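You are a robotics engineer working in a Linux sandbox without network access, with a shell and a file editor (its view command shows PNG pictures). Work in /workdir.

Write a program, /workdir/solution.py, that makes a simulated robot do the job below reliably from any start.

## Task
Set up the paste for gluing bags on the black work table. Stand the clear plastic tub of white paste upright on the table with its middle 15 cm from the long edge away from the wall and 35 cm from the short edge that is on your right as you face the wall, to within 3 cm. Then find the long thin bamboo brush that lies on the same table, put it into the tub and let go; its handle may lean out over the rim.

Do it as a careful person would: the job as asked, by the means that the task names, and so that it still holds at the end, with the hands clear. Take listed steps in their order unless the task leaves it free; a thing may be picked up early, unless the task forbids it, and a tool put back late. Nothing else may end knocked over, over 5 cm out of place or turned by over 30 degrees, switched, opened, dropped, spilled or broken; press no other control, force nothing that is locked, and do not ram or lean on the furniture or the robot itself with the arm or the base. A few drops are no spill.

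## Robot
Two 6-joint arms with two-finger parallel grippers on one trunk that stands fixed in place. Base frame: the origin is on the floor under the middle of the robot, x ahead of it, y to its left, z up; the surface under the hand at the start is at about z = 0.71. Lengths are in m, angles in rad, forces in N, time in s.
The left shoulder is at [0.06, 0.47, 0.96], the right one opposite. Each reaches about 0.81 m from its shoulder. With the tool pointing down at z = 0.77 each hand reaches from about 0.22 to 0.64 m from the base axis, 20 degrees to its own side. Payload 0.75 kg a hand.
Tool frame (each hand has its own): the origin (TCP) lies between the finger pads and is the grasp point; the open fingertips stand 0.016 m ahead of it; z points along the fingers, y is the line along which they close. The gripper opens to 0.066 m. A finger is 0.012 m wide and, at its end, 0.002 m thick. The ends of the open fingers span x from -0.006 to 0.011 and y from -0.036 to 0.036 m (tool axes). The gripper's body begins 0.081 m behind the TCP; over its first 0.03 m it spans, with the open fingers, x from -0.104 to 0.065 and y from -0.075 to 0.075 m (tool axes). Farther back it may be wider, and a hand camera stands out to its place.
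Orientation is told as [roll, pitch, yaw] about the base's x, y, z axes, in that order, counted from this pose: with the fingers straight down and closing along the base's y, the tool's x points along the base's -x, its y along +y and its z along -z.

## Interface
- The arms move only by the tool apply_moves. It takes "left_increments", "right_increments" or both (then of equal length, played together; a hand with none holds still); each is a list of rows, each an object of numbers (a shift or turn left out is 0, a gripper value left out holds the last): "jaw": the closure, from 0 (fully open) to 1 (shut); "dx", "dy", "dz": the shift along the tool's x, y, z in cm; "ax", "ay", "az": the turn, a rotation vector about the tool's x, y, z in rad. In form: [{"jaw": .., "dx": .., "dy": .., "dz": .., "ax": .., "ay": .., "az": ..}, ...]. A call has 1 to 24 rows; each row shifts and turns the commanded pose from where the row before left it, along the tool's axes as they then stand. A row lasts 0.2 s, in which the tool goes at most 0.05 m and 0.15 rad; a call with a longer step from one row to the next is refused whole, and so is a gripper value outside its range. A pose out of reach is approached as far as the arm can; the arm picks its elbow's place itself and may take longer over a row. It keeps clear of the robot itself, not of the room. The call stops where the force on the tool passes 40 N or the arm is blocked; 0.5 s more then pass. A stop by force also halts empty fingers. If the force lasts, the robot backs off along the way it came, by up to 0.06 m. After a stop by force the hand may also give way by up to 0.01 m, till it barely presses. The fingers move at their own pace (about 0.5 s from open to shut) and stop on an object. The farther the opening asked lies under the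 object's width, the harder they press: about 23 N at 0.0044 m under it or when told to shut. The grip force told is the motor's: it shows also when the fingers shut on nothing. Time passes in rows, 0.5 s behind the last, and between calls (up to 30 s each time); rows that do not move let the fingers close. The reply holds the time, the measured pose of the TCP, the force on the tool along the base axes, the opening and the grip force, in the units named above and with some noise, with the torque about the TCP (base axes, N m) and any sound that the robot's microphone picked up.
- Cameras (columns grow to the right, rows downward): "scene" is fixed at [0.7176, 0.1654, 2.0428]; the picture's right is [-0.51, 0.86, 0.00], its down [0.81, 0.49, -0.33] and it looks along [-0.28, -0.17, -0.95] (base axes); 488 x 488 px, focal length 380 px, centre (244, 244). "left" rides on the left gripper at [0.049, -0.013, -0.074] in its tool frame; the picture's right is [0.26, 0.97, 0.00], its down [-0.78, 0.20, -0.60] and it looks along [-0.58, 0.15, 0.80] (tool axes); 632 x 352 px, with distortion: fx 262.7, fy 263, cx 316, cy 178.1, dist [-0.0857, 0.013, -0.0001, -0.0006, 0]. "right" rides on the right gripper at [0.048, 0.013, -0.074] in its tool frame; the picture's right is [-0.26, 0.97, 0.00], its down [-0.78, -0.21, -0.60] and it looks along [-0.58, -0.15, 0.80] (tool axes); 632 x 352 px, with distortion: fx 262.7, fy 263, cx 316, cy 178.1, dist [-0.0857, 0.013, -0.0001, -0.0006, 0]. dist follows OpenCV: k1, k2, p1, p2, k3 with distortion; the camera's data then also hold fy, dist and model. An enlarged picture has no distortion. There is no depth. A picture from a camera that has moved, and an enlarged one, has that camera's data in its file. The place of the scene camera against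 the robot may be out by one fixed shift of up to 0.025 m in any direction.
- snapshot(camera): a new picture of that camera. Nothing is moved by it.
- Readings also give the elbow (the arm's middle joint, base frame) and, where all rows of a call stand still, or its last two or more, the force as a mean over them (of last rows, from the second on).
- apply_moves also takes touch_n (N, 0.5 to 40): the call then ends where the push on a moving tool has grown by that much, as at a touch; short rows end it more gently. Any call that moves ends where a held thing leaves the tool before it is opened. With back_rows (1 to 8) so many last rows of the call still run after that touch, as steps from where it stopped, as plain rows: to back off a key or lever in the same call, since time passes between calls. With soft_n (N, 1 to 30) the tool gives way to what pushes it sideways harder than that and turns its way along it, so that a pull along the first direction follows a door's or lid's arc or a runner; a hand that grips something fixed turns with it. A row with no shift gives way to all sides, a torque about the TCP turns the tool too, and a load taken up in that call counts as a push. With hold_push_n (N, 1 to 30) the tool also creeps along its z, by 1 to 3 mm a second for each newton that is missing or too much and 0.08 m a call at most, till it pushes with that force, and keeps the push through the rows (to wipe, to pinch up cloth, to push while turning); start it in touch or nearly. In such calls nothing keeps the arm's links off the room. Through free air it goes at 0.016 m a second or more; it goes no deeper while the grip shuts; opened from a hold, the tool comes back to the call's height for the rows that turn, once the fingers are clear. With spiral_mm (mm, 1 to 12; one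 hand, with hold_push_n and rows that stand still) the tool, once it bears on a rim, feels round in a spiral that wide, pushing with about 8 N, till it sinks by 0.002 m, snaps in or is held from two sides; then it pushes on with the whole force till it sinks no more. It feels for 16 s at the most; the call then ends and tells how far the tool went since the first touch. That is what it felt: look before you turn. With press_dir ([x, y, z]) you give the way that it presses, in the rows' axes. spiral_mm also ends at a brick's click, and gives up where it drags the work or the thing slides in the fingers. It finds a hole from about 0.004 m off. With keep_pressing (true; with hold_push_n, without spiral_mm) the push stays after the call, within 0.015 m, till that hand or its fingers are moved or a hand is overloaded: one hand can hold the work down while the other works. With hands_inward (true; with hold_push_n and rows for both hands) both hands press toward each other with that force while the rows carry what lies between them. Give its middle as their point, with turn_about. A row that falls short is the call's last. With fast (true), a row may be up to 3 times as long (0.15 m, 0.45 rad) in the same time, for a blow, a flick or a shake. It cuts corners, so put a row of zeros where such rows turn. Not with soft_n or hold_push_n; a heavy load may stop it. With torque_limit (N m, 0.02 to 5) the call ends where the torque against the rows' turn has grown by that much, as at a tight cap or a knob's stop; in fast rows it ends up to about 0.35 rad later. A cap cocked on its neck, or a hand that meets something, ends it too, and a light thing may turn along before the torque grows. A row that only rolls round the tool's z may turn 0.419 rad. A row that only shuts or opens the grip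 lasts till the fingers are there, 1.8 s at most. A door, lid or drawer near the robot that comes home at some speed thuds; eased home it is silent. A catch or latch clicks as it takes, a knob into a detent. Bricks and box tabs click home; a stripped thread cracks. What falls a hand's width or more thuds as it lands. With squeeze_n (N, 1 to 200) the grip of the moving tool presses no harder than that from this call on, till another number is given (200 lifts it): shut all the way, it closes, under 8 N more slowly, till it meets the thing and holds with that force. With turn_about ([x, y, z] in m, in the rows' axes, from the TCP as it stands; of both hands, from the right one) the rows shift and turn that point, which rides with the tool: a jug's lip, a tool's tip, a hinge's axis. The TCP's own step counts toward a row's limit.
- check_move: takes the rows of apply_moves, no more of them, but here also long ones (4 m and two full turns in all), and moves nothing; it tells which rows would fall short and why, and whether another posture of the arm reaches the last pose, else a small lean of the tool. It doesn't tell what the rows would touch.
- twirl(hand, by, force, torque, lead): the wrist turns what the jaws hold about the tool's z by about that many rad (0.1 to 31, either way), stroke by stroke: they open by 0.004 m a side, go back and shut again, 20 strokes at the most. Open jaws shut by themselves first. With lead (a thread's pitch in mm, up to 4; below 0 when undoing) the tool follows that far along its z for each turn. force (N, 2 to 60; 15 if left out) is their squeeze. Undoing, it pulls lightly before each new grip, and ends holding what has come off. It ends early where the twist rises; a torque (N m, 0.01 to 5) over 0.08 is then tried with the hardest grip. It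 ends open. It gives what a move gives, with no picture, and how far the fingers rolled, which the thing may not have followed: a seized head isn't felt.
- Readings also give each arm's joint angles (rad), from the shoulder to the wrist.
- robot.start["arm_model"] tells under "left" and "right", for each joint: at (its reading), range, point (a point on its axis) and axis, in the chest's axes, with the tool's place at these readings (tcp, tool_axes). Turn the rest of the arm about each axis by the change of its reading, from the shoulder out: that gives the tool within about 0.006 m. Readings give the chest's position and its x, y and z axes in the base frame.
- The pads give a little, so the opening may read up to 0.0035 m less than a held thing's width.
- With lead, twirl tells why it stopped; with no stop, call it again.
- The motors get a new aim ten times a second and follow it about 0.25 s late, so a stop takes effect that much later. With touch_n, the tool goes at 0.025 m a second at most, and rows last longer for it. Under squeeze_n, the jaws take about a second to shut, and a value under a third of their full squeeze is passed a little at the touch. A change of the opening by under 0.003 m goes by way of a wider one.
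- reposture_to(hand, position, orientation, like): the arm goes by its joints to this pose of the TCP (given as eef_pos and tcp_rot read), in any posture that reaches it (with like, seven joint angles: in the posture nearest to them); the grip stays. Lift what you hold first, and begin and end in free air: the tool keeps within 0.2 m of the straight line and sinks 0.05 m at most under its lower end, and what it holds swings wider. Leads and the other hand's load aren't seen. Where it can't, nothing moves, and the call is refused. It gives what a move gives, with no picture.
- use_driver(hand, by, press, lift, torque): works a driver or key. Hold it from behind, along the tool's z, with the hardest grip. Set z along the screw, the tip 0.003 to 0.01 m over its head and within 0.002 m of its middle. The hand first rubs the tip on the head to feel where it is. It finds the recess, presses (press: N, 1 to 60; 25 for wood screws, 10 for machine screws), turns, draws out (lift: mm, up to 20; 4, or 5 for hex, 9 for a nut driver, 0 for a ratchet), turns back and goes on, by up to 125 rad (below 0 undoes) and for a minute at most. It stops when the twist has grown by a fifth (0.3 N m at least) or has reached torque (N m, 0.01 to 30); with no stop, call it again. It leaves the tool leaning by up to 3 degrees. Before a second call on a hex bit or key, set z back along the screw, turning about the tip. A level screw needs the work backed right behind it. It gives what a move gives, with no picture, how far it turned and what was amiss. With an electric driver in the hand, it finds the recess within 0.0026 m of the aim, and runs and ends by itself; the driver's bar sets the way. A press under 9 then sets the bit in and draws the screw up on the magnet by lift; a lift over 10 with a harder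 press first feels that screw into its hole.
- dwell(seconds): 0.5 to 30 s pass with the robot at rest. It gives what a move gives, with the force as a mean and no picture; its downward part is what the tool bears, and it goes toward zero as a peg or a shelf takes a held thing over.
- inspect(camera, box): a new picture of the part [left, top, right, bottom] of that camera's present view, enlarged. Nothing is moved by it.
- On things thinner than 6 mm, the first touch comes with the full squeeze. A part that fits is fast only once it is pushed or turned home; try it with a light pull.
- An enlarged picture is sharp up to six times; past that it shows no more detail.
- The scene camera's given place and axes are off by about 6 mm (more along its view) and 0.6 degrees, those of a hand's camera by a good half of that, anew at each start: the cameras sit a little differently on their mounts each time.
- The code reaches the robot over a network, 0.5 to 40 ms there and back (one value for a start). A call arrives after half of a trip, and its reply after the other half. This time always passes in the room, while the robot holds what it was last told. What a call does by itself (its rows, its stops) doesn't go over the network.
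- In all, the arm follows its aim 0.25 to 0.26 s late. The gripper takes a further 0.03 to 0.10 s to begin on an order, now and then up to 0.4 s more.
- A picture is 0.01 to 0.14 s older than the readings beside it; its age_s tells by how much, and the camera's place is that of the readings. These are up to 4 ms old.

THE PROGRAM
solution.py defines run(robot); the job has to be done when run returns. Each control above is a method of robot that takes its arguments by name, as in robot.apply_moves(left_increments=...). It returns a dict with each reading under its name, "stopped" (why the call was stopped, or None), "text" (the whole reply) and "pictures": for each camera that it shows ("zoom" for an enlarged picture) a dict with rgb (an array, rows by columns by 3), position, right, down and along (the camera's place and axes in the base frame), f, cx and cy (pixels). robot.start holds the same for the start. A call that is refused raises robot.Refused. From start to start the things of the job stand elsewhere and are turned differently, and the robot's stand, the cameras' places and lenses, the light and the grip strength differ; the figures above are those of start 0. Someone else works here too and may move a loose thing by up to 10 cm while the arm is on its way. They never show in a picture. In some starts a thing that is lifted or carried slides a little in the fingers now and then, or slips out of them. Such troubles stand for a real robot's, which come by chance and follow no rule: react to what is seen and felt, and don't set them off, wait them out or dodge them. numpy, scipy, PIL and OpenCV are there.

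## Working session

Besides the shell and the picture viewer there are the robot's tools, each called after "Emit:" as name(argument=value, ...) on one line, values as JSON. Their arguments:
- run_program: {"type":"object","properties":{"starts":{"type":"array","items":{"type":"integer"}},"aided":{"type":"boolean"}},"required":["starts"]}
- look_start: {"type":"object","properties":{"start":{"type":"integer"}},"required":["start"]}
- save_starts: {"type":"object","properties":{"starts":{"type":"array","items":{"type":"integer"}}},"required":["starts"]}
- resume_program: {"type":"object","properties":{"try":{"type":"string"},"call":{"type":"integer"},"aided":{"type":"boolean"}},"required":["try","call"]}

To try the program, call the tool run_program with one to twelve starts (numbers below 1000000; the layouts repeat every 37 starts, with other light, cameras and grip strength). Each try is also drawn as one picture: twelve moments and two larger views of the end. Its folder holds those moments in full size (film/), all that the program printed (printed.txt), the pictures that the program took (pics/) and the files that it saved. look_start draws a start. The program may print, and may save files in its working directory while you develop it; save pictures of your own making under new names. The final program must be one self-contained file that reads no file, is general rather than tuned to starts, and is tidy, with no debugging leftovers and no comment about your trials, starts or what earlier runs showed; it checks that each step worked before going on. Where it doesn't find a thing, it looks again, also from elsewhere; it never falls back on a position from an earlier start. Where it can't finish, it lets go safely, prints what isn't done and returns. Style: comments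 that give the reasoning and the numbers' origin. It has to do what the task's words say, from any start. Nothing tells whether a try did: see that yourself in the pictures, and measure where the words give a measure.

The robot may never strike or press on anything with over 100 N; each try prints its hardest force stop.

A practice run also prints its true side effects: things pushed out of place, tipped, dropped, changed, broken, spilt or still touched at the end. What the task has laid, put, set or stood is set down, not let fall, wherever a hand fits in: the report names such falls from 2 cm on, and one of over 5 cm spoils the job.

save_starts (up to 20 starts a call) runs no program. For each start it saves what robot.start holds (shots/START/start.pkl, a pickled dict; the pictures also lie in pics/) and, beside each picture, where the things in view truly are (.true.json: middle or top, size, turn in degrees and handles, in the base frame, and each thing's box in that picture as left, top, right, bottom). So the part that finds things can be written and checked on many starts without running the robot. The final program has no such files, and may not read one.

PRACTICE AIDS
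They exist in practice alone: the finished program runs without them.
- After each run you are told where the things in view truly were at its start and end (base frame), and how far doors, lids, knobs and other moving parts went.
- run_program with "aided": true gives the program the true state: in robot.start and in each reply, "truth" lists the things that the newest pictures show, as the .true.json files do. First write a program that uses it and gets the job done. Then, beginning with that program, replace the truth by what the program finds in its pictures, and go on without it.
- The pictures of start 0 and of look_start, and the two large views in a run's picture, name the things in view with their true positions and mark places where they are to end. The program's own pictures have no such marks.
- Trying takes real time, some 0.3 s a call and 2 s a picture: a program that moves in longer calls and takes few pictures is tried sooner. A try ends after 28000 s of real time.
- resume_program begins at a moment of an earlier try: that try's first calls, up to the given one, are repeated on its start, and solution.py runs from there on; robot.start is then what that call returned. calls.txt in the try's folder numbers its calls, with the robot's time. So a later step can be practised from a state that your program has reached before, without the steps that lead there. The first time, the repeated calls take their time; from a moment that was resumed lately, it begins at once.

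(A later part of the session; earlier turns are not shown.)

View /workdir/dev/m1.png

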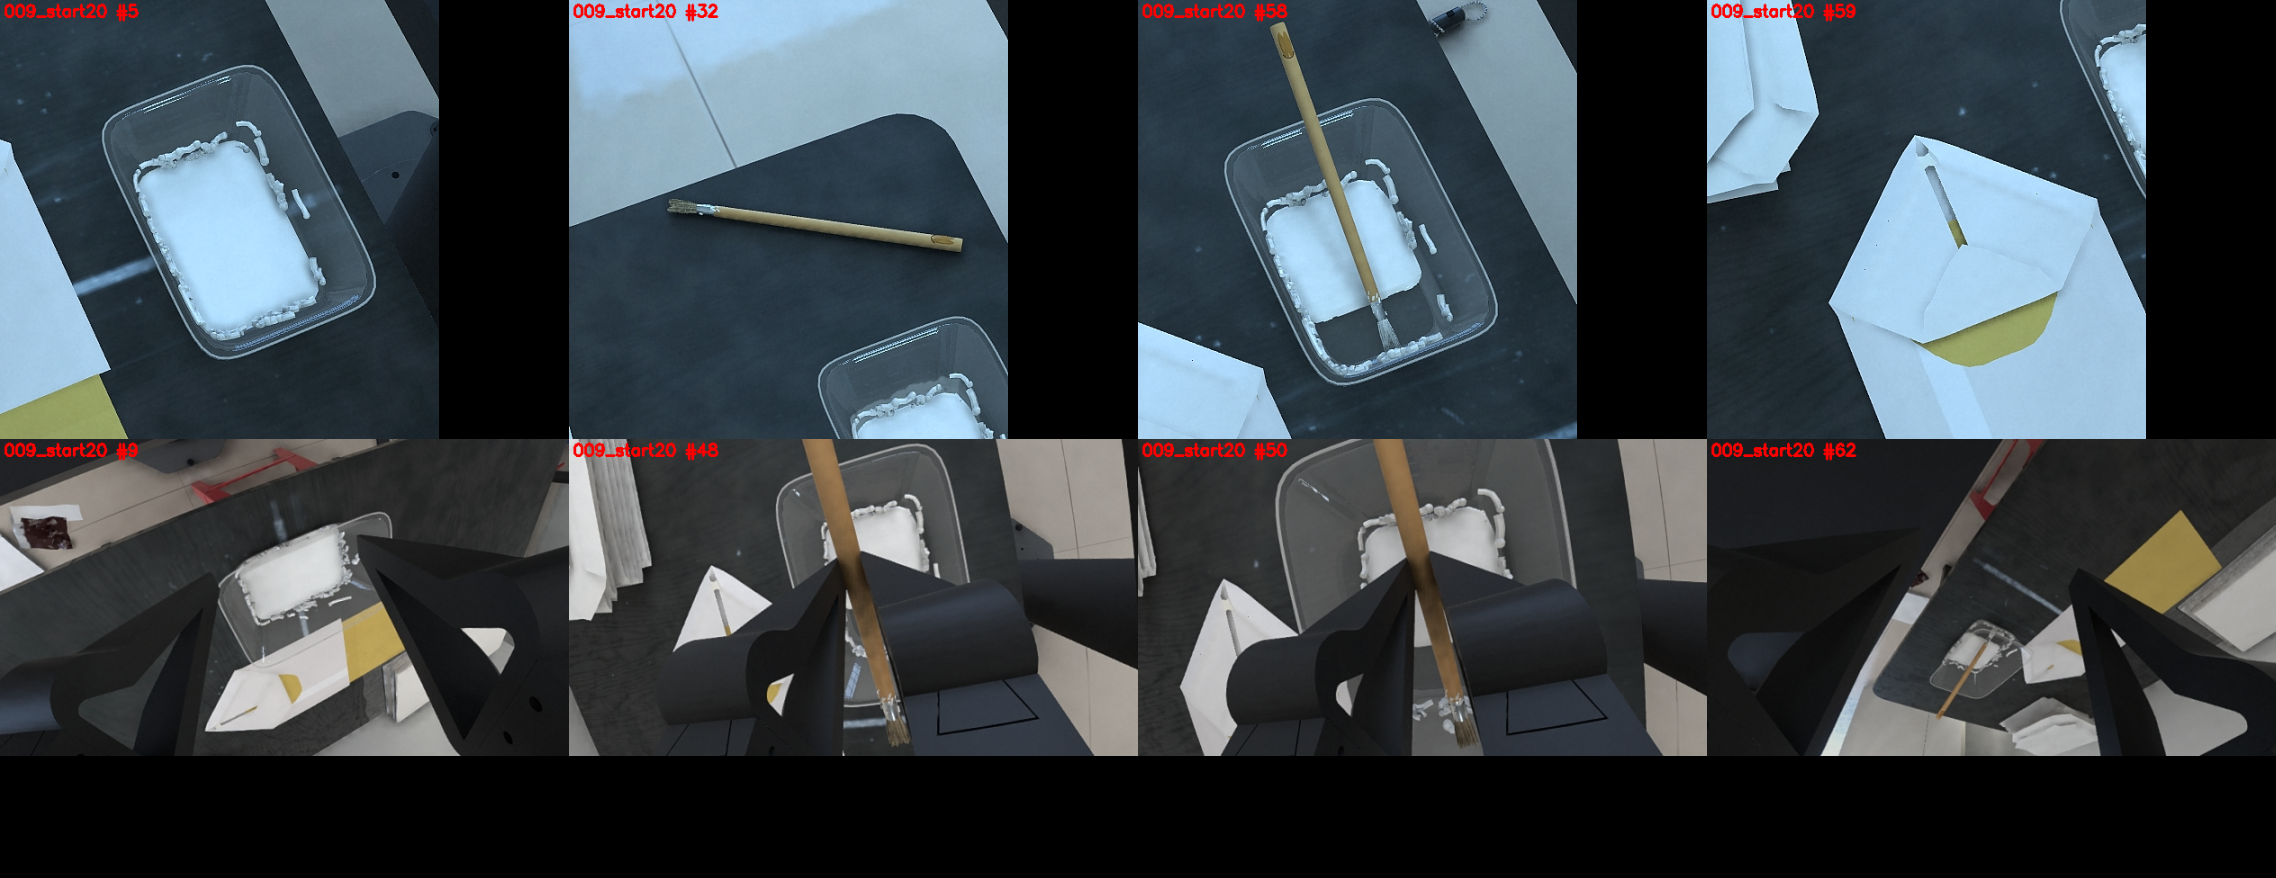

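```bash
cd /workdir && wc -l src/*.py && cat src/05_doc.py src/10_head.py src/50_arm.py
```

```text
   10 src/05_doc.py
  180 src/10_head.py
   77 src/20_table.py
  160 src/30_tub.py
  150 src/40_brush.py
  226 src/50_arm.py
   97 src/55_plan.py
  359 src/60_job.py
 1259 total
"""Stands the tub of paste at its place on the work table and lays the brush in it.

The job runs in rounds. Each round looks at the table with both hands out of the way, picks the
one step that is still missing, and does it. The next round's look is the check of that step,
and it is also the answer to any trouble: a thing that was moved, missed or lost on the way.

The scene camera measures the things against the table's edges. It is centimetres out against
the arms, so a hand's own camera guides each grasp and the brush's way into the tub.
Lengths are in metres, angles in radians, and places in the robot's base frame.
"""
from functools import partial
from itertools import product

import cv2
import numpy as np
from scipy.optimize import least_squares
from scipy.spatial.distance import cdist
from scipy.spatial.transform import Rotation

# ---- The job (from the task's words), in metres ----
GOAL_FROM_FRONT = 0.15      # the tub's middle from the long edge away from the wall
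GOAL_FROM_RIGHT = 0.35      # ... and from the short edge on the right
GOAL_TOLERANCE = 0.03

# ---- The things, measured in enlarged pictures, in metres ----
TABLE_Z = 0.71
TABLE_HALF = np.array([0.60, 0.37])
RIM_HALF = np.array([0.106, 0.0735])     # the bright bead round the tub's top
RIM_HEIGHT = 0.070
PASTE_HALF = np.array([0.073, 0.049])    # the paste covers the tub's floor
PASTE_HEIGHT = 0.007
WOOD_LENGTH = 0.220                      # the bamboo part of the brush
HEAD_LENGTH = 0.040                      # ferrule and bristles
BRUSH_RADIUS = 0.0057
BRUSH_HALF = (WOOD_LENGTH + HEAD_LENGTH) / 2
NECK = BRUSH_HALF - HEAD_LENGTH          # from the brush's middle to where the bamboo ends

UP = np.array([0.0, 0.0, 1.0])


# --------------------------------------------------------------------------
# Geometry
# --------------------------------------------------------------------------

def unit(v):
    return np.asarray(v, float) / np.linalg.norm(v)


def heading(yaw):
    """The level unit vector at this yaw."""
    return np.array([np.cos(yaw), np.sin(yaw), 0.0])


def turn(rotvec):
    return Rotation.from_rotvec(rotvec).as_matrix()


def wrap(angle, period=2 * np.pi):
    return (angle + period / 2) % period - period / 2


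def outline(half, count):
    """Evenly spaced points and outward normals of a box with rounded corners.

    A superellipse of exponent 6.5 matches both the tub's rim and its floor.
    """
    t = np.linspace(0, 2 * np.pi, 2001)
    ray = np.c_[np.cos(t), np.sin(t)]
    dense = ray * half / (np.abs(ray) ** 6.5).sum(1, keepdims=True) ** (1 / 6.5)
    arc = np.r_[0, np.cumsum(np.linalg.norm(np.diff(dense, axis=0), axis=1))]
    at = np.linspace(0, arc[-1], count, endpoint=False)
    points = np.c_[np.interp(at, arc, dense[:, 0]), np.interp(at, arc, dense[:, 1])]
    normals = np.sign(points) * np.abs(points / half) ** 5.5 / half
    return points, normals / np.linalg.norm(normals, axis=1, keepdims=True)


class Frame:
    """A thing's middle and axes: along its length, across it (level, unless given) and the normal."""

    def __init__(self, middle, along, across=None):
        self.middle = np.array(middle, float)
        self.along = unit(along)
        self.across = unit(np.cross(UP, along) if across is None else across)
        self.normal = np.cross(self.along, self.across)
        self.axes = np.c_[self.along, self.across, self.normal]
        self.yaw = np.arctan2(self.along[1], self.along[0])
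        self.slope = np.arcsin(self.along[2])

    @staticmethod
    def level(x, y, yaw, z=TABLE_Z):
        return Frame((x, y, z), heading(yaw))

    def point(self, along, across=0.0, height=0.0):
        along, across, height = (np.asarray(v, float)[..., None] for v in (along, across, height))
        return self.middle + along * self.along + across * self.across + height * self.normal

    def local(self, points):
        return (np.asarray(points) - self.middle) @ self.axes

    def shifted(self, by):
        return Frame(self.middle + by, self.along, self.across)

    def turned(self, angle):
        rotation = turn(angle * self.normal)
        return Frame(self.middle, rotation @ self.along, rotation @ self.across)

    def towards(self, direction):
        """This frame or its half turn, whichever points more that way."""
        return self if self.along @ direction >= 0 else self.turned(np.pi)

    def carried(self, source, target):
        """The frame that lies to `target` as this one does to `source`."""
        rotation = target.axes @ source.axes.T
        return Frame(target.point(*source.local(self.middle)), rotation @ self.along, rotation @ self.across)


class View:
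    """One picture with its camera: projects base-frame points and samples the picture there."""

    def __init__(self, picture):
        self.rgb = np.asarray(picture["rgb"], np.float32)
        self.position = np.array(picture["position"], float)
        # The given axes are rounded; make them exactly square to each other.
        self.axes = Rotation.from_matrix([picture["right"], picture["down"], picture["along"]]).as_matrix()
        self.f = np.array([picture["f"], picture.get("fy", picture["f"])], float)
        self.centre = np.array([picture["cx"], picture["cy"]], float)
        self.radial = np.array(picture.get("dist", (0.0, 0.0))[:2], float)
        self.size = np.array(self.rgb.shape[1::-1])
        self.free = np.ones(self.rgb.shape[:2], np.float32)     # 0 where a finger is in the way
        # Logarithms make contrasts independent of the light; the offset tames the grain in black.
        self.light = np.log(self.rgb.mean(2) + 10)
        self.warmth = np.log(self.rgb[..., 0] + 20) - np.log(self.rgb[..., 2] + 20)

    def moved(self, shift=(0, 0, 0), rotvec=(0, 0, 0), about=(0, 0, 0)):
        """The same picture with its camera's pose corrected."""
        other = object.__new__(View)
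        other.__dict__.update(self.__dict__)
        rotation = turn(rotvec)
        other.position = about + rotation @ (self.position - about) + shift
        other.axes = self.axes @ rotation.T
        return other

    def project(self, points):
        local = (np.asarray(points) - self.position) @ self.axes.T
        # Points behind or far beside the camera land outside the picture, not on a folded lens model.
        flat = np.clip(local[..., :2] / np.maximum(local[..., 2:], 1e-3), -3, 3)
        r2 = (flat ** 2).sum(-1, keepdims=True)
        return self.centre + self.f * flat * (1 + self.radial[0] * r2 + self.radial[1] * r2 ** 2)

    def ray(self, pixels):
        seen = (np.asarray(pixels, float) - self.centre) / self.f
        flat = seen
        for _ in range(12):
            r2 = (flat ** 2).sum(-1, keepdims=True)
            flat = seen / (1 + self.radial[0] * r2 + self.radial[1] * r2 ** 2)
        return flat @ self.axes[:2] + self.axes[2]

    def meet(self, pixels, plane):
        """Where these pixels' rays meet the plane of a frame."""
        ray = self.ray(pixels)
        return self.position + ray * ((plane.middle - self.position) @ plane.normal / (ray @ plane.normal))[..., None]

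    def sample(self, layer, points):
        """A layer's values at a 2-D array of points, and where they are really seen."""
        pixels = (self.project(points) - 0.5).astype(np.float32)
        values = cv2.remap(layer, pixels, None, cv2.INTER_LINEAR, borderMode=cv2.BORDER_REPLICATE)
        return values, cv2.remap(self.free, pixels, None, cv2.INTER_LINEAR) > 0.99

    def hide(self, corners):
        """Marks what a convex body covers as not free."""
        cv2.fillConvexPoly(self.free, cv2.convexHull(self.project(corners).astype(np.int32)), 0)

    def flatten(self, layer, frame, half, cell):
        """A layer as it lies in a frame's plane (rows along, columns across), with `seen` and the points."""
        along, across = (cell * np.arange(-round(h / cell), round(h / cell) + 1) for h in half)
        points = frame.point(along[:, None], across[None, :])
        return (*self.sample(layer, points), points)


def slid(image, rows, columns):
    """image[r + rows, c + columns] at [r, c], with zeros from outside."""
    return cv2.warpAffine(image, np.float32([[1, 0, -columns], [0, 1, -rows]]), image.shape[::-1])


def peak_offset(profile, index):
    """The sub-sample place of each row's peak, by a parabola through three samples."""
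    rows = np.arange(len(profile))
    index = np.clip(index, 1, profile.shape[1] - 2)
    before, at, after = (profile[rows, index + k] for k in (-1, 0, 1))
    return index + np.clip(0.5 * (before - after) / np.minimum(before - 2 * at + after, -1e-6), -1, 1)


# --------------------------------------------------------------------------
# The arms
# --------------------------------------------------------------------------

TOOL_DOWN = np.diag([-1.0, 1.0, -1.0])   # the tool's axes (columns) at roll, pitch and yaw 0
FULL_OPENING = 0.066
FINGERTIP = 0.016          # ahead of the TCP
# From the arm model: the links' lengths, and the joints' ends less a reserve for corrections.
UPPER_ARM, FOREARM, WRIST_TO_TCP = 0.306, 0.300, 0.200
LOWEST_UPPER_ARM = 0.153   # its angle above the level, with the shoulder joint at its end
TWIST_LIMIT = 2.7          # the last joint turns 3.05 either way
BENCH_FRONT = 0.175        # the robot's own bench, 0.83 high, may overhang a corner of the table
ABOVE_ALL = 0.88           # a height of the TCP that clears that bench, the tub and the paper stacks


class Trouble(Exception):
    """A step did not work out, and the table has to be looked at anew."""


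class Pose:
    """A place of the TCP and the tool's axes as columns."""

    def __init__(self, point, axes):
        self.point, self.axes = np.array(point, float), axes

    @staticmethod
    def facing(point, yaw, lean=(0, 0, 0)):
        """Fingers down and the hand's camera looking along `yaw`, then leant by a rotation vector."""
        return Pose(point, turn(lean) @ turn(yaw * UP) @ TOOL_DOWN)

    def on(self, frame):
        """For a grip, which is a pose in a thing's own axes: the hand's pose with the thing at `frame`."""
        return Pose(frame.point(*self.point), frame.axes @ self.axes)

    def shifted(self, by):
        return Pose(self.point + by, self.axes)

    def backed(self, distance):
        return self.shifted(-distance * self.axes[:, 2])

    def tilted(self, rotvec):
        return Pose(self.point, turn(rotvec) @ self.axes)

    def place(self, points):
        return self.point + points @ self.axes.T

    def lean_and_yaw(self):
        axis = np.cross(-UP, self.axes[:, 2])
        lean = axis / np.sinc(np.arccos(np.clip(-self.axes[2, 2], -1, 1)) / np.pi)
        level = turn(-lean) @ self.axes @ TOOL_DOWN
        return lean, np.arctan2(level[1, 0], level[0, 0])


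def finger_points(opening, side, margin=0.0):
    """Points on one finger in tool axes: a wedge that is widest 55 mm behind the TCP."""
    points = []
    for z in np.linspace(FINGERTIP + margin, -0.055, 10):
        width, thickness = (np.interp(-z, (-FINGERTIP, 0.055), span) for span in ((0.007, 0.028), (0.002, 0.024)))
        points += [(x, side * (opening / 2 + y), z)
                   for x in np.linspace(-1, 1, 5) * (width + margin) for y in (-margin, thickness + margin)]
    return np.array(points)


def hand_points(opening):
    """Points about 1 cm apart on the parts of the hand that come near things, in tool axes.

    The outer measures are the given ones; the shapes between them are from pictures of the hand.
    """
    def face(x_span, half_y, z):
        return [(x, y, z) for x in np.linspace(*x_span, 6) for y in np.linspace(-half_y, half_y, 15)]

    return np.r_[finger_points(opening, -1), finger_points(opening, 1),
                 face((-0.025, 0.025), 0.075, -0.081),       # the fingers' rail
                 face((0.035, 0.065), 0.025, -0.066),        # the camera
                 face((-0.104, -0.04), 0.035, -0.098)]       # the box opposite to it


BRUSH_OPENING = 0.034       # 11 mm of room on either side of the handle
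HAND_AT_BRUSH = hand_points(BRUSH_OPENING)
HAND_AT_TUB = hand_points(FULL_OPENING)
MARGIN = 0.012              # between the hand and a thing that it must not touch


def meets_bench(pose):
    return pose.point[2] < ABOVE_ALL and pose.place(HAND_AT_TUB)[:, 0].min() < BENCH_FRONT + MARGIN


class Arm:
    """Moves one arm to poses in the base frame.

    The rows of a call go on from the last commanded pose, which the soft joints trail by up to
    a centimetre. So that pose is kept here as `aim`, and `settle` takes out what is left.
    """

    def __init__(self, robot, side, readings):
        self.robot, self.side, self.readings = robot, side, readings
        self.shoulder = np.add(robot.start["chest position"], robot.start["arm_model"][side]["point"][1])
        # Over the robot's own bench: clear of the room, and out of the scene camera's way.
        self.home = Pose.facing((0.12, 0.22 * np.sign(self.shoulder[1]), 1.02), 0.0)
        self.aim = self.pose

    @property
    def pose(self):
        axes = Rotation.from_euler("xyz", self.readings[self.side + "_tcp_rot"]).as_matrix() @ TOOL_DOWN
        return Pose(self.readings[self.side + "_eef_pos"], axes)

    @property
    def opening(self):
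        return self.readings[self.side + "_opening"]

    # ---- What the arm can reach ----

    def wrist(self, pose):
        return pose.backed(WRIST_TO_TCP).point - self.shoulder

    def azimuth(self, pose):
        x, y, _ = self.wrist(pose)
        return np.arctan2(y, x)

    def twist(self, pose):
        """About what the last joint reads in this pose."""
        return wrap(pose.lean_and_yaw()[1] - self.azimuth(pose))

    def forearm(self, pose, upper_arm_angle):
        elbow = UPPER_ARM * (np.cos(upper_arm_angle) * heading(self.azimuth(pose)) + np.sin(upper_arm_angle) * UP)
        return self.wrist(pose) - elbow

    def slack(self, pose):
        """How much farther out the wrist could go."""
        slope = np.arcsin(unit(self.wrist(pose))[2])
        return FOREARM - np.linalg.norm(self.forearm(pose, max(slope, LOWEST_UPPER_ARM)))

    def reaches(self, pose, reserve=0.015):
        wrist = self.wrist(pose)
        if self.slack(pose) < reserve or abs(self.twist(pose)) > TWIST_LIMIT or meets_bench(pose):
            return False
        angle = np.arcsin(unit(wrist)[2]) + np.arccos(np.linalg.norm(wrist) / (UPPER_ARM + FOREARM))
        # With the hand in line with the forearm, the wrist would have to spin to follow small moves.
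        return unit(self.forearm(pose, angle)) @ pose.axes[:, 2] < np.cos(0.25)

    def drawn_in(self, pose, reserve=0.015):
        """The pose, moved level toward the shoulder as far as it must be to be in reach."""
        for _ in range(3):
            pose = pose.shifted(min(self.slack(pose) - reserve, 0) * heading(self.azimuth(pose)))
        return pose

    def can_follow(self, *poses):
        reply = self.robot.check_move(**{self.side + "_increments": self.rows(poses, 1.0, 1.2)})
        return "would fall short" not in reply["text"]

    # ---- Moving ----

    def rows(self, poses, step, turn_step):
        """Rows along straight lines from the aim. The hand turns the way round that the last joint allows."""
        rows, start = [], self.aim
        for end in poses:
            first, last = (np.r_[p.point, p.lean_and_yaw()[0], self.azimuth(p) + self.twist(p)]
                           for p in (start, end))
            change = last - first
            angle = np.linalg.norm(change[3:6]) + abs(change[6])
            count = int(max(np.linalg.norm(change[:3]) / step, angle / turn_step)) + 1
            for state in np.linspace(first, last, count + 1)[1:]:
                pose = Pose.facing(state[:3], state[6], state[3:6])
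                shift = 100 * start.axes.T @ (pose.point - start.point)
                spin = Rotation.from_matrix(start.axes.T @ pose.axes).as_rotvec()
                rows.append(dict(zip(("dx", "dy", "dz", "ax", "ay", "az"), np.r_[shift, spin].tolist())))
                start = pose
        return rows

    def play(self, rows, **options):
        for first in range(0, len(rows), 24):
            try:
                reply = self.robot.apply_moves(**{self.side + "_increments": rows[first:first + 24]}, **options)
                self.readings.update(reply)
                stopped = reply["stopped"] or ("out of reach" if "out of reach" in reply["text"] else None)
            except self.robot.Refused as refusal:
                stopped = refusal
            if stopped:
                self.aim = self.pose
                raise Trouble(f"the {self.side} arm stopped: {stopped}")

    def move(self, *poses, step=0.04, opening=None):
        poses = [self.drawn_in(pose, 0.003) for pose in poses]
        rows = self.rows(poses, step, min(5 * step, 0.14))
        if opening is not None:
            rows[0]["jaw"] = 1 - opening / FULL_OPENING
        self.aim = poses[-1]
        self.play(rows)
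        # The joints' give explains 1 to 2 cm; more means that the arm was kept from its way.
        if np.linalg.norm(self.pose.point - self.aim.point) > 0.04:
            self.aim = self.pose
            raise Trouble(f"the {self.side} arm stayed short of its aim")

    def settle(self, pose, tolerance=0.003):
        """Adds what is missing to the aim, slowly, until the readings say that the tool is there."""
        for _ in range(4):
            missing = pose.point - self.pose.point
            spin = Rotation.from_matrix(pose.axes @ self.pose.axes.T).as_rotvec()
            if np.linalg.norm(missing) < tolerance and np.linalg.norm(spin) < 0.03:
                return
            self.move(self.aim.shifted(0.9 * missing).tilted(0.9 * spin), step=0.012)

    def grip(self, opening, squeeze=200):
        self.play([{"jaw": 1 - opening / FULL_OPENING}], squeeze_n=squeeze)

    def touch_down(self, rows, way):
        """Creeps this way, 3 mm a row, until the hand or its load bears on something with 2 N."""
        self.play([{"dz": 0.0}] * rows, hold_push_n=2, press_dir=(way @ self.pose.axes).tolist())
        self.aim = self.pose

    def look(self):
        view = View(self.robot.snapshot(camera=self.side)["pictures"][self.side])
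        for side in (-1, 1):
            view.hide(self.pose.place(finger_points(self.opening, side, margin=0.003)))
        return view

    def park(self):
        """Backs the fingers out of whatever they are in, rises and goes home."""
        if np.linalg.norm(self.pose.point - self.home.point) < 0.03:
            return
        if self.pose.point[2] < ABOVE_ALL:
            clear = self.pose.backed(0.06)
            self.move(clear, clear.shifted(max(ABOVE_ALL - clear.point[2], 0) * UP), step=0.02)
        self.move(self.home, opening=FULL_OPENING)
```

```bash
cd /workdir && cat src/60_job.py
```

```text
# --------------------------------------------------------------------------
# The job
# --------------------------------------------------------------------------

ROUNDS = 12                     # the job takes three if nothing goes amiss
TUB_WALL = (0.001, 0.012)       # what the opening reads with a wall between the pads; empty it reads 0
HANDLE = (0.005, 0.016)         # ... and with the handle


class Job:
    def __init__(self, robot):
        self.robot = robot
        readings = dict(robot.start)
        self.arms = [Arm(robot, side, readings) for side in ("left", "right")]
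        self.table = None
        self.camera_shift = np.zeros(3)     # what the scene camera's given place is known to be out by
        self.agreement = 0.06               # how far a hand may see a thing from where that camera does
        self.paper = None
        self.found_by_hand = []
        self.tub_moves = 0
        self.brush_laid = False
        self.missing = "nothing is done"

    @property
    def goal(self):
        middle = self.table.point(TABLE_HALF[0] - GOAL_FROM_RIGHT, GOAL_FROM_FRONT - TABLE_HALF[1])
        return Frame(middle, self.table.along)

    # ---- Looking over the table ----

    def scene(self):
        return View(self.robot.snapshot(camera="scene")["pictures"]["scene"]).moved(self.camera_shift)

    def close_up(self, view, point, radius):
        """An enlarged picture of the scene camera's view round a point."""
        half = min(radius * view.f[0] / np.linalg.norm(point - view.position), view.size.min() / 2)
        corner = np.clip(view.project(point) - half, 0, view.size - 2 * half)
        box = [int(v) for v in np.r_[corner, corner + 2 * half]]
        return View(self.robot.inspect(camera="scene", box=box)["pictures"]["zoom"]).moved(self.camera_shift)

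    def search_by_hand(self, locate):
        """Tries `locate(view, tcp)` on pictures that the hands take from high over the table's front."""
        for arm in self.arms:
            found = None
            for swing in (-0.7, 0.0, 0.7):
                outward = swing - 0.5 * np.sign(arm.shoulder[1])
                arm.move(Pose.facing(arm.shoulder + 0.33 * heading(outward) + 0.05 * UP, outward))
                found = locate(arm.look(), arm.pose.point)
                if found:
                    break
            arm.park()
            if found:
                self.found_by_hand.append(found)
                return found
        return None

    def locate_table(self):
        view = self.scene()
        found = find_table(view)
        if found is None:
            # The parked arms may hide an edge from this camera: look again with them drawn aside.
            for arm in self.arms:
                arm.move(arm.home.shifted((0.0, 1.6 * arm.home.point[1], 0.0)).shifted((0.1, 0, 0)))
            found = find_table(self.scene())
        if found is None:
            raise Trouble("the table's front and right edges can't be seen")
        self.table, self.camera_shift[2] = found

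    def locate_tub(self, view, tcp=None):
        for rough in search_paste(view, self.table, TABLE_HALF, np.radians(np.arange(0, 180, 10))):
            picture = self.close_up(view, rough.point(0, 0, RIM_HEIGHT / 2), 0.17) if tcp is None else view
            # Paste that has run to one end is a square patch, 2 cm off the middle.
            sighting = (sight_tub(picture, around(rough, 0.01), tcp)
                        or sight_tub(picture, around(rough, 0.025) + around(rough.turned(np.pi / 2), 0.025), tcp))
            if sighting:
                return sighting.tub
        return None

    def locate_brush(self, tub, view, tcp=None):
        plane = self.table.shifted(BRUSH_RADIUS * UP)
        line = search_wood(view, plane, TABLE_HALF + 0.02, np.radians(np.arange(0, 180, 4)), 0.004)
        if line is None:
            return None
        if tcp is None:
            view = self.close_up(view, line.middle, 0.2)
        traced = trace_wood(view, line)
        return traced and rest_of_brush(view, traced[0], tub)

    def survey(self):
        """The frames of the tub and the brush, by the scene camera or else by the hands' cameras."""
        for arm in self.arms:
            arm.park()
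        if self.table is None:
            self.locate_table()
        view = self.scene()
        self.paper = view, whiteness(view, self.table, TABLE_HALF)
        tub = self.locate_tub(view) or self.search_by_hand(self.locate_tub)
        if tub is None:
            raise Trouble("the tub can't be found standing on the table")
        return tub, self.locate_brush(tub, view) or self.search_by_hand(partial(self.locate_brush, tub))

    def paper_under(self, points):
        """Whether the last survey showed something white on the table under each of these points."""
        view, white = self.paper
        ground = np.c_[points[:, :2], np.full(len(points), TABLE_Z)]
        on_table = (np.abs(self.table.local(ground)[:, :2]) < TABLE_HALF).all(1)
        return on_table & (view.sample(white, ground[None])[0][0] > 0.8)

    def align_camera(self, surveyed, seen):
        """Takes a hand's first sight of a thing as the measure of the scene camera's error.

        Gives that shift. If it is more than the cameras explain, the thing was moved meanwhile;
        but what shows again after a new survey is the camera's error after all.
        """
        shift = (seen.middle - surveyed.middle) * (1, 1, 0) * (surveyed not in self.found_by_hand)
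        if np.linalg.norm(shift) > self.agreement:
            self.agreement = np.inf
            raise Trouble("a thing isn't where the scene camera showed it")
        self.agreement = 0.03
        self.camera_shift += shift
        self.table = self.table.shifted(shift)
        return shift

    # ---- Looking from a hand ----

    def see_tub(self, arm, guess, window, tilt):
        """The tub within `window` of a guess, and the hand's error of tilt, from the last one known."""
        view = arm.look().moved(rotvec=tilt, about=arm.pose.point)
        rough = search_paste(view, guess, (window, window), np.radians(np.arange(-15, 16, 7.5)))
        sighting = sight_tub(view, rough + around(guess, 0.02), arm.pose.point)
        if sighting is None or np.linalg.norm((sighting.tub.middle - guess.middle)[:2]) > window:
            raise Trouble("the tub isn't where it was")
        return sighting.tub, tilt + sighting.tilt

    def see_brush(self, arm, guess, window, tilt):
        tcp = arm.pose.point
        sighting = sight_brush(arm.look().moved(rotvec=tilt, about=tcp), guess, window, tcp)
        # Seen at a slant, its ends tell its place along itself less well than it shows across.
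        if sighting is None or (np.abs(guess.local(sighting[0].middle)[:2]) > (window + 0.012, window)).any():
            raise Trouble("the brush isn't where it was")
        return sighting[0], tilt + sighting[1]

    # ---- The tub ----

    def move_tub(self, tub, brush, goal):
        for arm, grip in tub_plans(self.arms, tub, brush, goal):
            look = arm.drawn_in(tub_look(grip.on(tub), tub))
            if arm.can_follow(look, grip.on(tub), grip.on(farthest_leg(arm, grip, tub, goal))):
                break
        else:
            raise Trouble("no hand can reach the tub")
        arm.move(look, opening=FULL_OPENING)
        seen, tilt = self.see_tub(arm, tub, 0.08, np.zeros(3))
        goal = goal.shifted(self.align_camera(tub, seen))
        # Someone may move the tub at any time, so the way down is made in stages with a look at each.
        arm.move(grip.on(seen).tilted(-tilt).backed(0.055), step=0.025)
        near, tilt = self.see_tub(arm, seen, 0.025, tilt)
        end = farthest_leg(arm, grip, near, goal.shifted(near.middle - seen.middle))
        if end is None:
            raise Trouble(f"the {arm.side} hand can't bring the tub any nearer")
        arm.settle(grip.on(near).tilted(-tilt))
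        self.see_tub(arm, near, 0.035, tilt)        # so little of it shows that this is only good to 3 cm
        self.tub_moves += 1
        self.carry_tub(arm, end.middle - near.middle)

    def carry_tub(self, arm, way):
        start = arm.pose
        try:
            arm.grip(0)
            self.check_hold(arm, TUB_WALL, "tub")
            # Low, so that a slip does no harm; 25 mm keeps a sagging far end off the table.
            lifted = start.shifted(0.025 * UP)
            arm.settle(lifted, tolerance=0.008)
            self.check_hold(arm, TUB_WALL, "tub")
            arm.move(arm.aim.shifted(way), step=0.02)
            arm.settle(lifted.shifted(way), tolerance=0.005)
            self.check_hold(arm, TUB_WALL, "tub")
        finally:
            # Wherever the carry ended, the tub is set down there before the fingers open: by feel,
            # since it may have slid in them, and a push on its overhanging wall would tip it.
            if arm.opening > TUB_WALL[0] and arm.pose.point[2] > start.point[2] + 0.005:
                arm.touch_down(14, -UP)
            arm.grip(0.05)

    # ---- The brush ----

    def gap_to_way(self, brush, tub):
        """How near the tub comes to the brush on its way to the goal."""
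        way = (self.goal.middle - tub.middle) * (1, 1, 0)
        return min(gap_to_tub(brush_points(brush), tub.shifted(share * way)) for share in np.linspace(0, 1, 8))

    def places_aside(self, tub):
        """Places for the brush on the bare table beside the goal, with room for the hand to take it again."""
        places = [Frame(self.goal.point(along, across, BRUSH_RADIUS), way * self.table.across)
                  for along, across, way in product((0.21, 0.26, -0.21, -0.26), (0.03, 0.08), (1, -1))]
        return [place for place in places
                if self.gap_to_way(place, tub) > 0.07 and not self.paper_under(brush_points(place)).any()
                and brush_points(place)[:, 0].min() > BENCH_FRONT + 0.04]

    def in_the_way(self, brush, tub, placed):
        """Whether the tub, if it lands a little off, might meet the brush or keep the hand from it."""
        nearer = placed.shifted(GOAL_TOLERANCE / 2 * unit((brush.middle - placed.middle) * (1, 1, 0)))
        return self.gap_to_way(brush, tub) < 2 * MARGIN or not self.plans(brush, nearer)

    def plans(self, brush, tub, ends=None):
        if ends is None:
            ends = [brush_in_tub(tub), brush_in_tub(tub.turned(np.pi))]
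        return brush_plans(self.arms, brush, tub, ends, self.paper_under)

    def take_brush(self, brush, plans):
        """Picks the brush up by the first plan that the robot can follow. Gives its arm, grip and end."""
        for arm, taking, laying, end in plans[:20]:
            look = arm.drawn_in(brush_look(taking.on(brush), brush))
            if arm.can_follow(look, taking.on(brush), laying.on(end)):
                break
        else:
            raise Trouble("no hand can reach the brush")
        arm.move(look, opening=FULL_OPENING)
        seen, tilt = self.see_brush(arm, brush, 0.07, np.zeros(3))
        shift = self.align_camera(brush, seen)
        arm.move(arm.drawn_in(taking.on(seen).tilted(-tilt).backed(0.10)), taking.on(seen).tilted(-tilt).backed(0.045),
                 step=0.025, opening=BRUSH_OPENING)
        near, _ = self.see_brush(arm, seen, 0.02, tilt)
        near = near.shifted(-seen.local(near.middle)[0] * near.along)    # the first sight of its ends is the better
        grasp = taking.on(near).tilted(-tilt)
        flat = brush.middle[2] < TABLE_Z + 3 * BRUSH_RADIUS
        arm.settle(grasp.backed(0.012 if flat else -0.006))
        self.see_brush(arm, near, 0.012, tilt)
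        self.brush_laid = False
        try:
            if flat:
                # The handle is only 11 mm high: feel for the table, and again with the fingers nearly shut.
                arm.touch_down(10, grasp.axes[:, 2])
                arm.grip(0.02)
                arm.touch_down(4, grasp.axes[:, 2])
            arm.grip(0)
            self.check_hold(arm, HANDLE, "brush")
        except Trouble:
            arm.grip(BRUSH_OPENING)
            raise
        return arm, laying, end.shifted(shift), shift

    def carry_brush(self, arm, pose):
        """Rises straight till even a sloping brush's tip clears everything, and goes over to a pose."""
        rise = max(ABOVE_ALL + 0.01 - arm.pose.point[2], 0)
        arm.move(arm.drawn_in(arm.aim.shifted(rise * UP)), step=0.02)
        self.check_hold(arm, HANDLE, "brush")
        arm.move(pose, step=0.03)
        self.check_hold(arm, HANDLE, "brush")

    def set_down_brush(self, arm, pose):
        """Lowers the brush the last bit in a loose grip, and lets go.

        The hand's slope is only known to some degrees. Held with 3 N, the brush turns between the
        pads till it bears at both ends; held fast, its handle would tip the light tub.
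        """
        arm.grip(0, squeeze=3)
        try:
            arm.settle(pose)
        except Trouble:
            # Once it bears, it may slide up between the fingers, and the robot stops as if it were lost.
            if arm.pose.point[2] > pose.point[2] + 0.012:
                raise
        arm.grip(0.03)

    def lay_aside(self, arm, grip, tub, taken_at):
        """Lays the brush at the handiest free place, or else back where it was."""
        ends = [grip.on(end) for end in self.places_aside(tub) if arm.reaches(grip.on(end))]
        end = max(ends, default=taken_at,
                  key=lambda e: min(gap_to_tub(e.place(HAND_AT_BRUSH), tub), 0.1) - 0.01 * strain(arm, e))
        self.carry_brush(arm, arm.drawn_in(end.shifted((ABOVE_ALL - end.point[2]) * UP)))
        arm.move(end.shifted(0.025 * UP), step=0.02)
        self.set_down_brush(arm, end.shifted(0.003 * UP))

    def lay_in_tub(self, arm, grip, tub):
        def pose(tub, tilt, height):
            # 5 degrees steeper than it will rest, so that the tip and not the handle touches first.
            rest = grip.on(brush_in_tub(tub)).tilted(np.radians(5) * tub.across - tilt)
            # On a way down that slants by 18 degrees the tub's near end stays in view beyond the fingers.
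            return rest.shifted(height * (UP + np.tan(np.radians(18)) * tub.along))

        self.carry_brush(arm, arm.drawn_in(pose(tub, 0, 0.12)))
        seen, tilt = self.see_tub(arm, tub, 0.035, np.zeros(3))
        arm.move(pose(seen, tilt, 0.10), pose(seen, tilt, 0.04), step=0.015)    # the tip passes the rim at 0.07
        self.check_hold(arm, HANDLE, "brush")
        seen, tilt = self.see_tub(arm, seen, 0.025, tilt)
        self.brush_laid = True      # from this height on, even a slip only lets it sink to its rest
        self.set_down_brush(arm, pose(seen, tilt, 0.003))

    def move_brush(self, brush, tub, plans, into_tub):
        arm, grip, end, shift = self.take_brush(brush, plans)
        tub, taken_at = tub.shifted(shift).towards(end.along), arm.pose
        try:
            if into_tub:
                self.lay_in_tub(arm, grip, tub)
        finally:
            if HANDLE[0] < arm.opening < HANDLE[1]:
                self.lay_aside(arm, grip, tub, taken_at)

    @staticmethod
    def check_hold(arm, openings, name):
        if not openings[0] < arm.opening < openings[1]:
            raise Trouble(f"the {name} isn't in the {arm.side} hand")

    # ---- The rounds ----

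    def round(self):
        """Looks, and does the step that is due. True if the look shows the job done."""
        tub, brush = self.survey()
        placed = tub.shifted((self.goal.middle - tub.middle) * (1, 1, 0))
        miss = np.linalg.norm(placed.middle - tub.middle)
        inside = brush is not None and lies_in(brush, tub)
        # Aim for half the tolerance; but a tub within it by more than the 5 mm of measuring is left
        # alone once the brush is in, or if three moves have come no nearer.
        if miss > (GOAL_TOLERANCE - 0.006 if inside or self.tub_moves >= 3 else GOAL_TOLERANCE / 2):
            self.missing = "the tub isn't at its place" + ("" if inside else ", and the brush isn't in it")
            in_the_way = brush and not inside and self.in_the_way(brush, tub, placed)
            plans = in_the_way and self.plans(brush, tub, self.places_aside(tub))
            if plans:
                self.move_brush(brush, tub, plans, into_tub=False)
            else:
                self.move_tub(tub, brush, self.goal)
            return False
        if inside and self.brush_laid:
            print(f"Done: the tub stands {1000 * miss:.0f} mm from its place, with the brush in it.")
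            return True
        self.missing = "the brush isn't laid in the tub"
        if brush is None:
            raise Trouble("the brush can't be found")
        plans = self.plans(brush, tub)
        away = tub.shifted(0.1 * np.sign((tub.middle - brush.middle) @ self.table.along) * self.table.along)
        if not plans and not inside and self.plans(brush, away, self.places_aside(away)):
            self.move_tub(tub, brush, away)     # the brush is too near to it for the hand
        else:
            self.move_brush(brush, tub, plans, into_tub=True)
        return False


def around(frame, step):
    """The frame and eight more round it."""
    return [frame.shifted((x, y, 0)) for x in (0, -step, step) for y in (0, -step, step)]


def run(robot):
    job = Job(robot)
    for _ in range(ROUNDS):
        try:
            if job.round():
                return
        except (Trouble, robot.Refused) as trouble:
            print(f"Looking again: {trouble}.")
    for arm in job.arms:
        try:
            arm.park()
        except Trouble as trouble:
            print(f"Not parked: {trouble}.")
    print(f"Not done: {job.missing}.")
```

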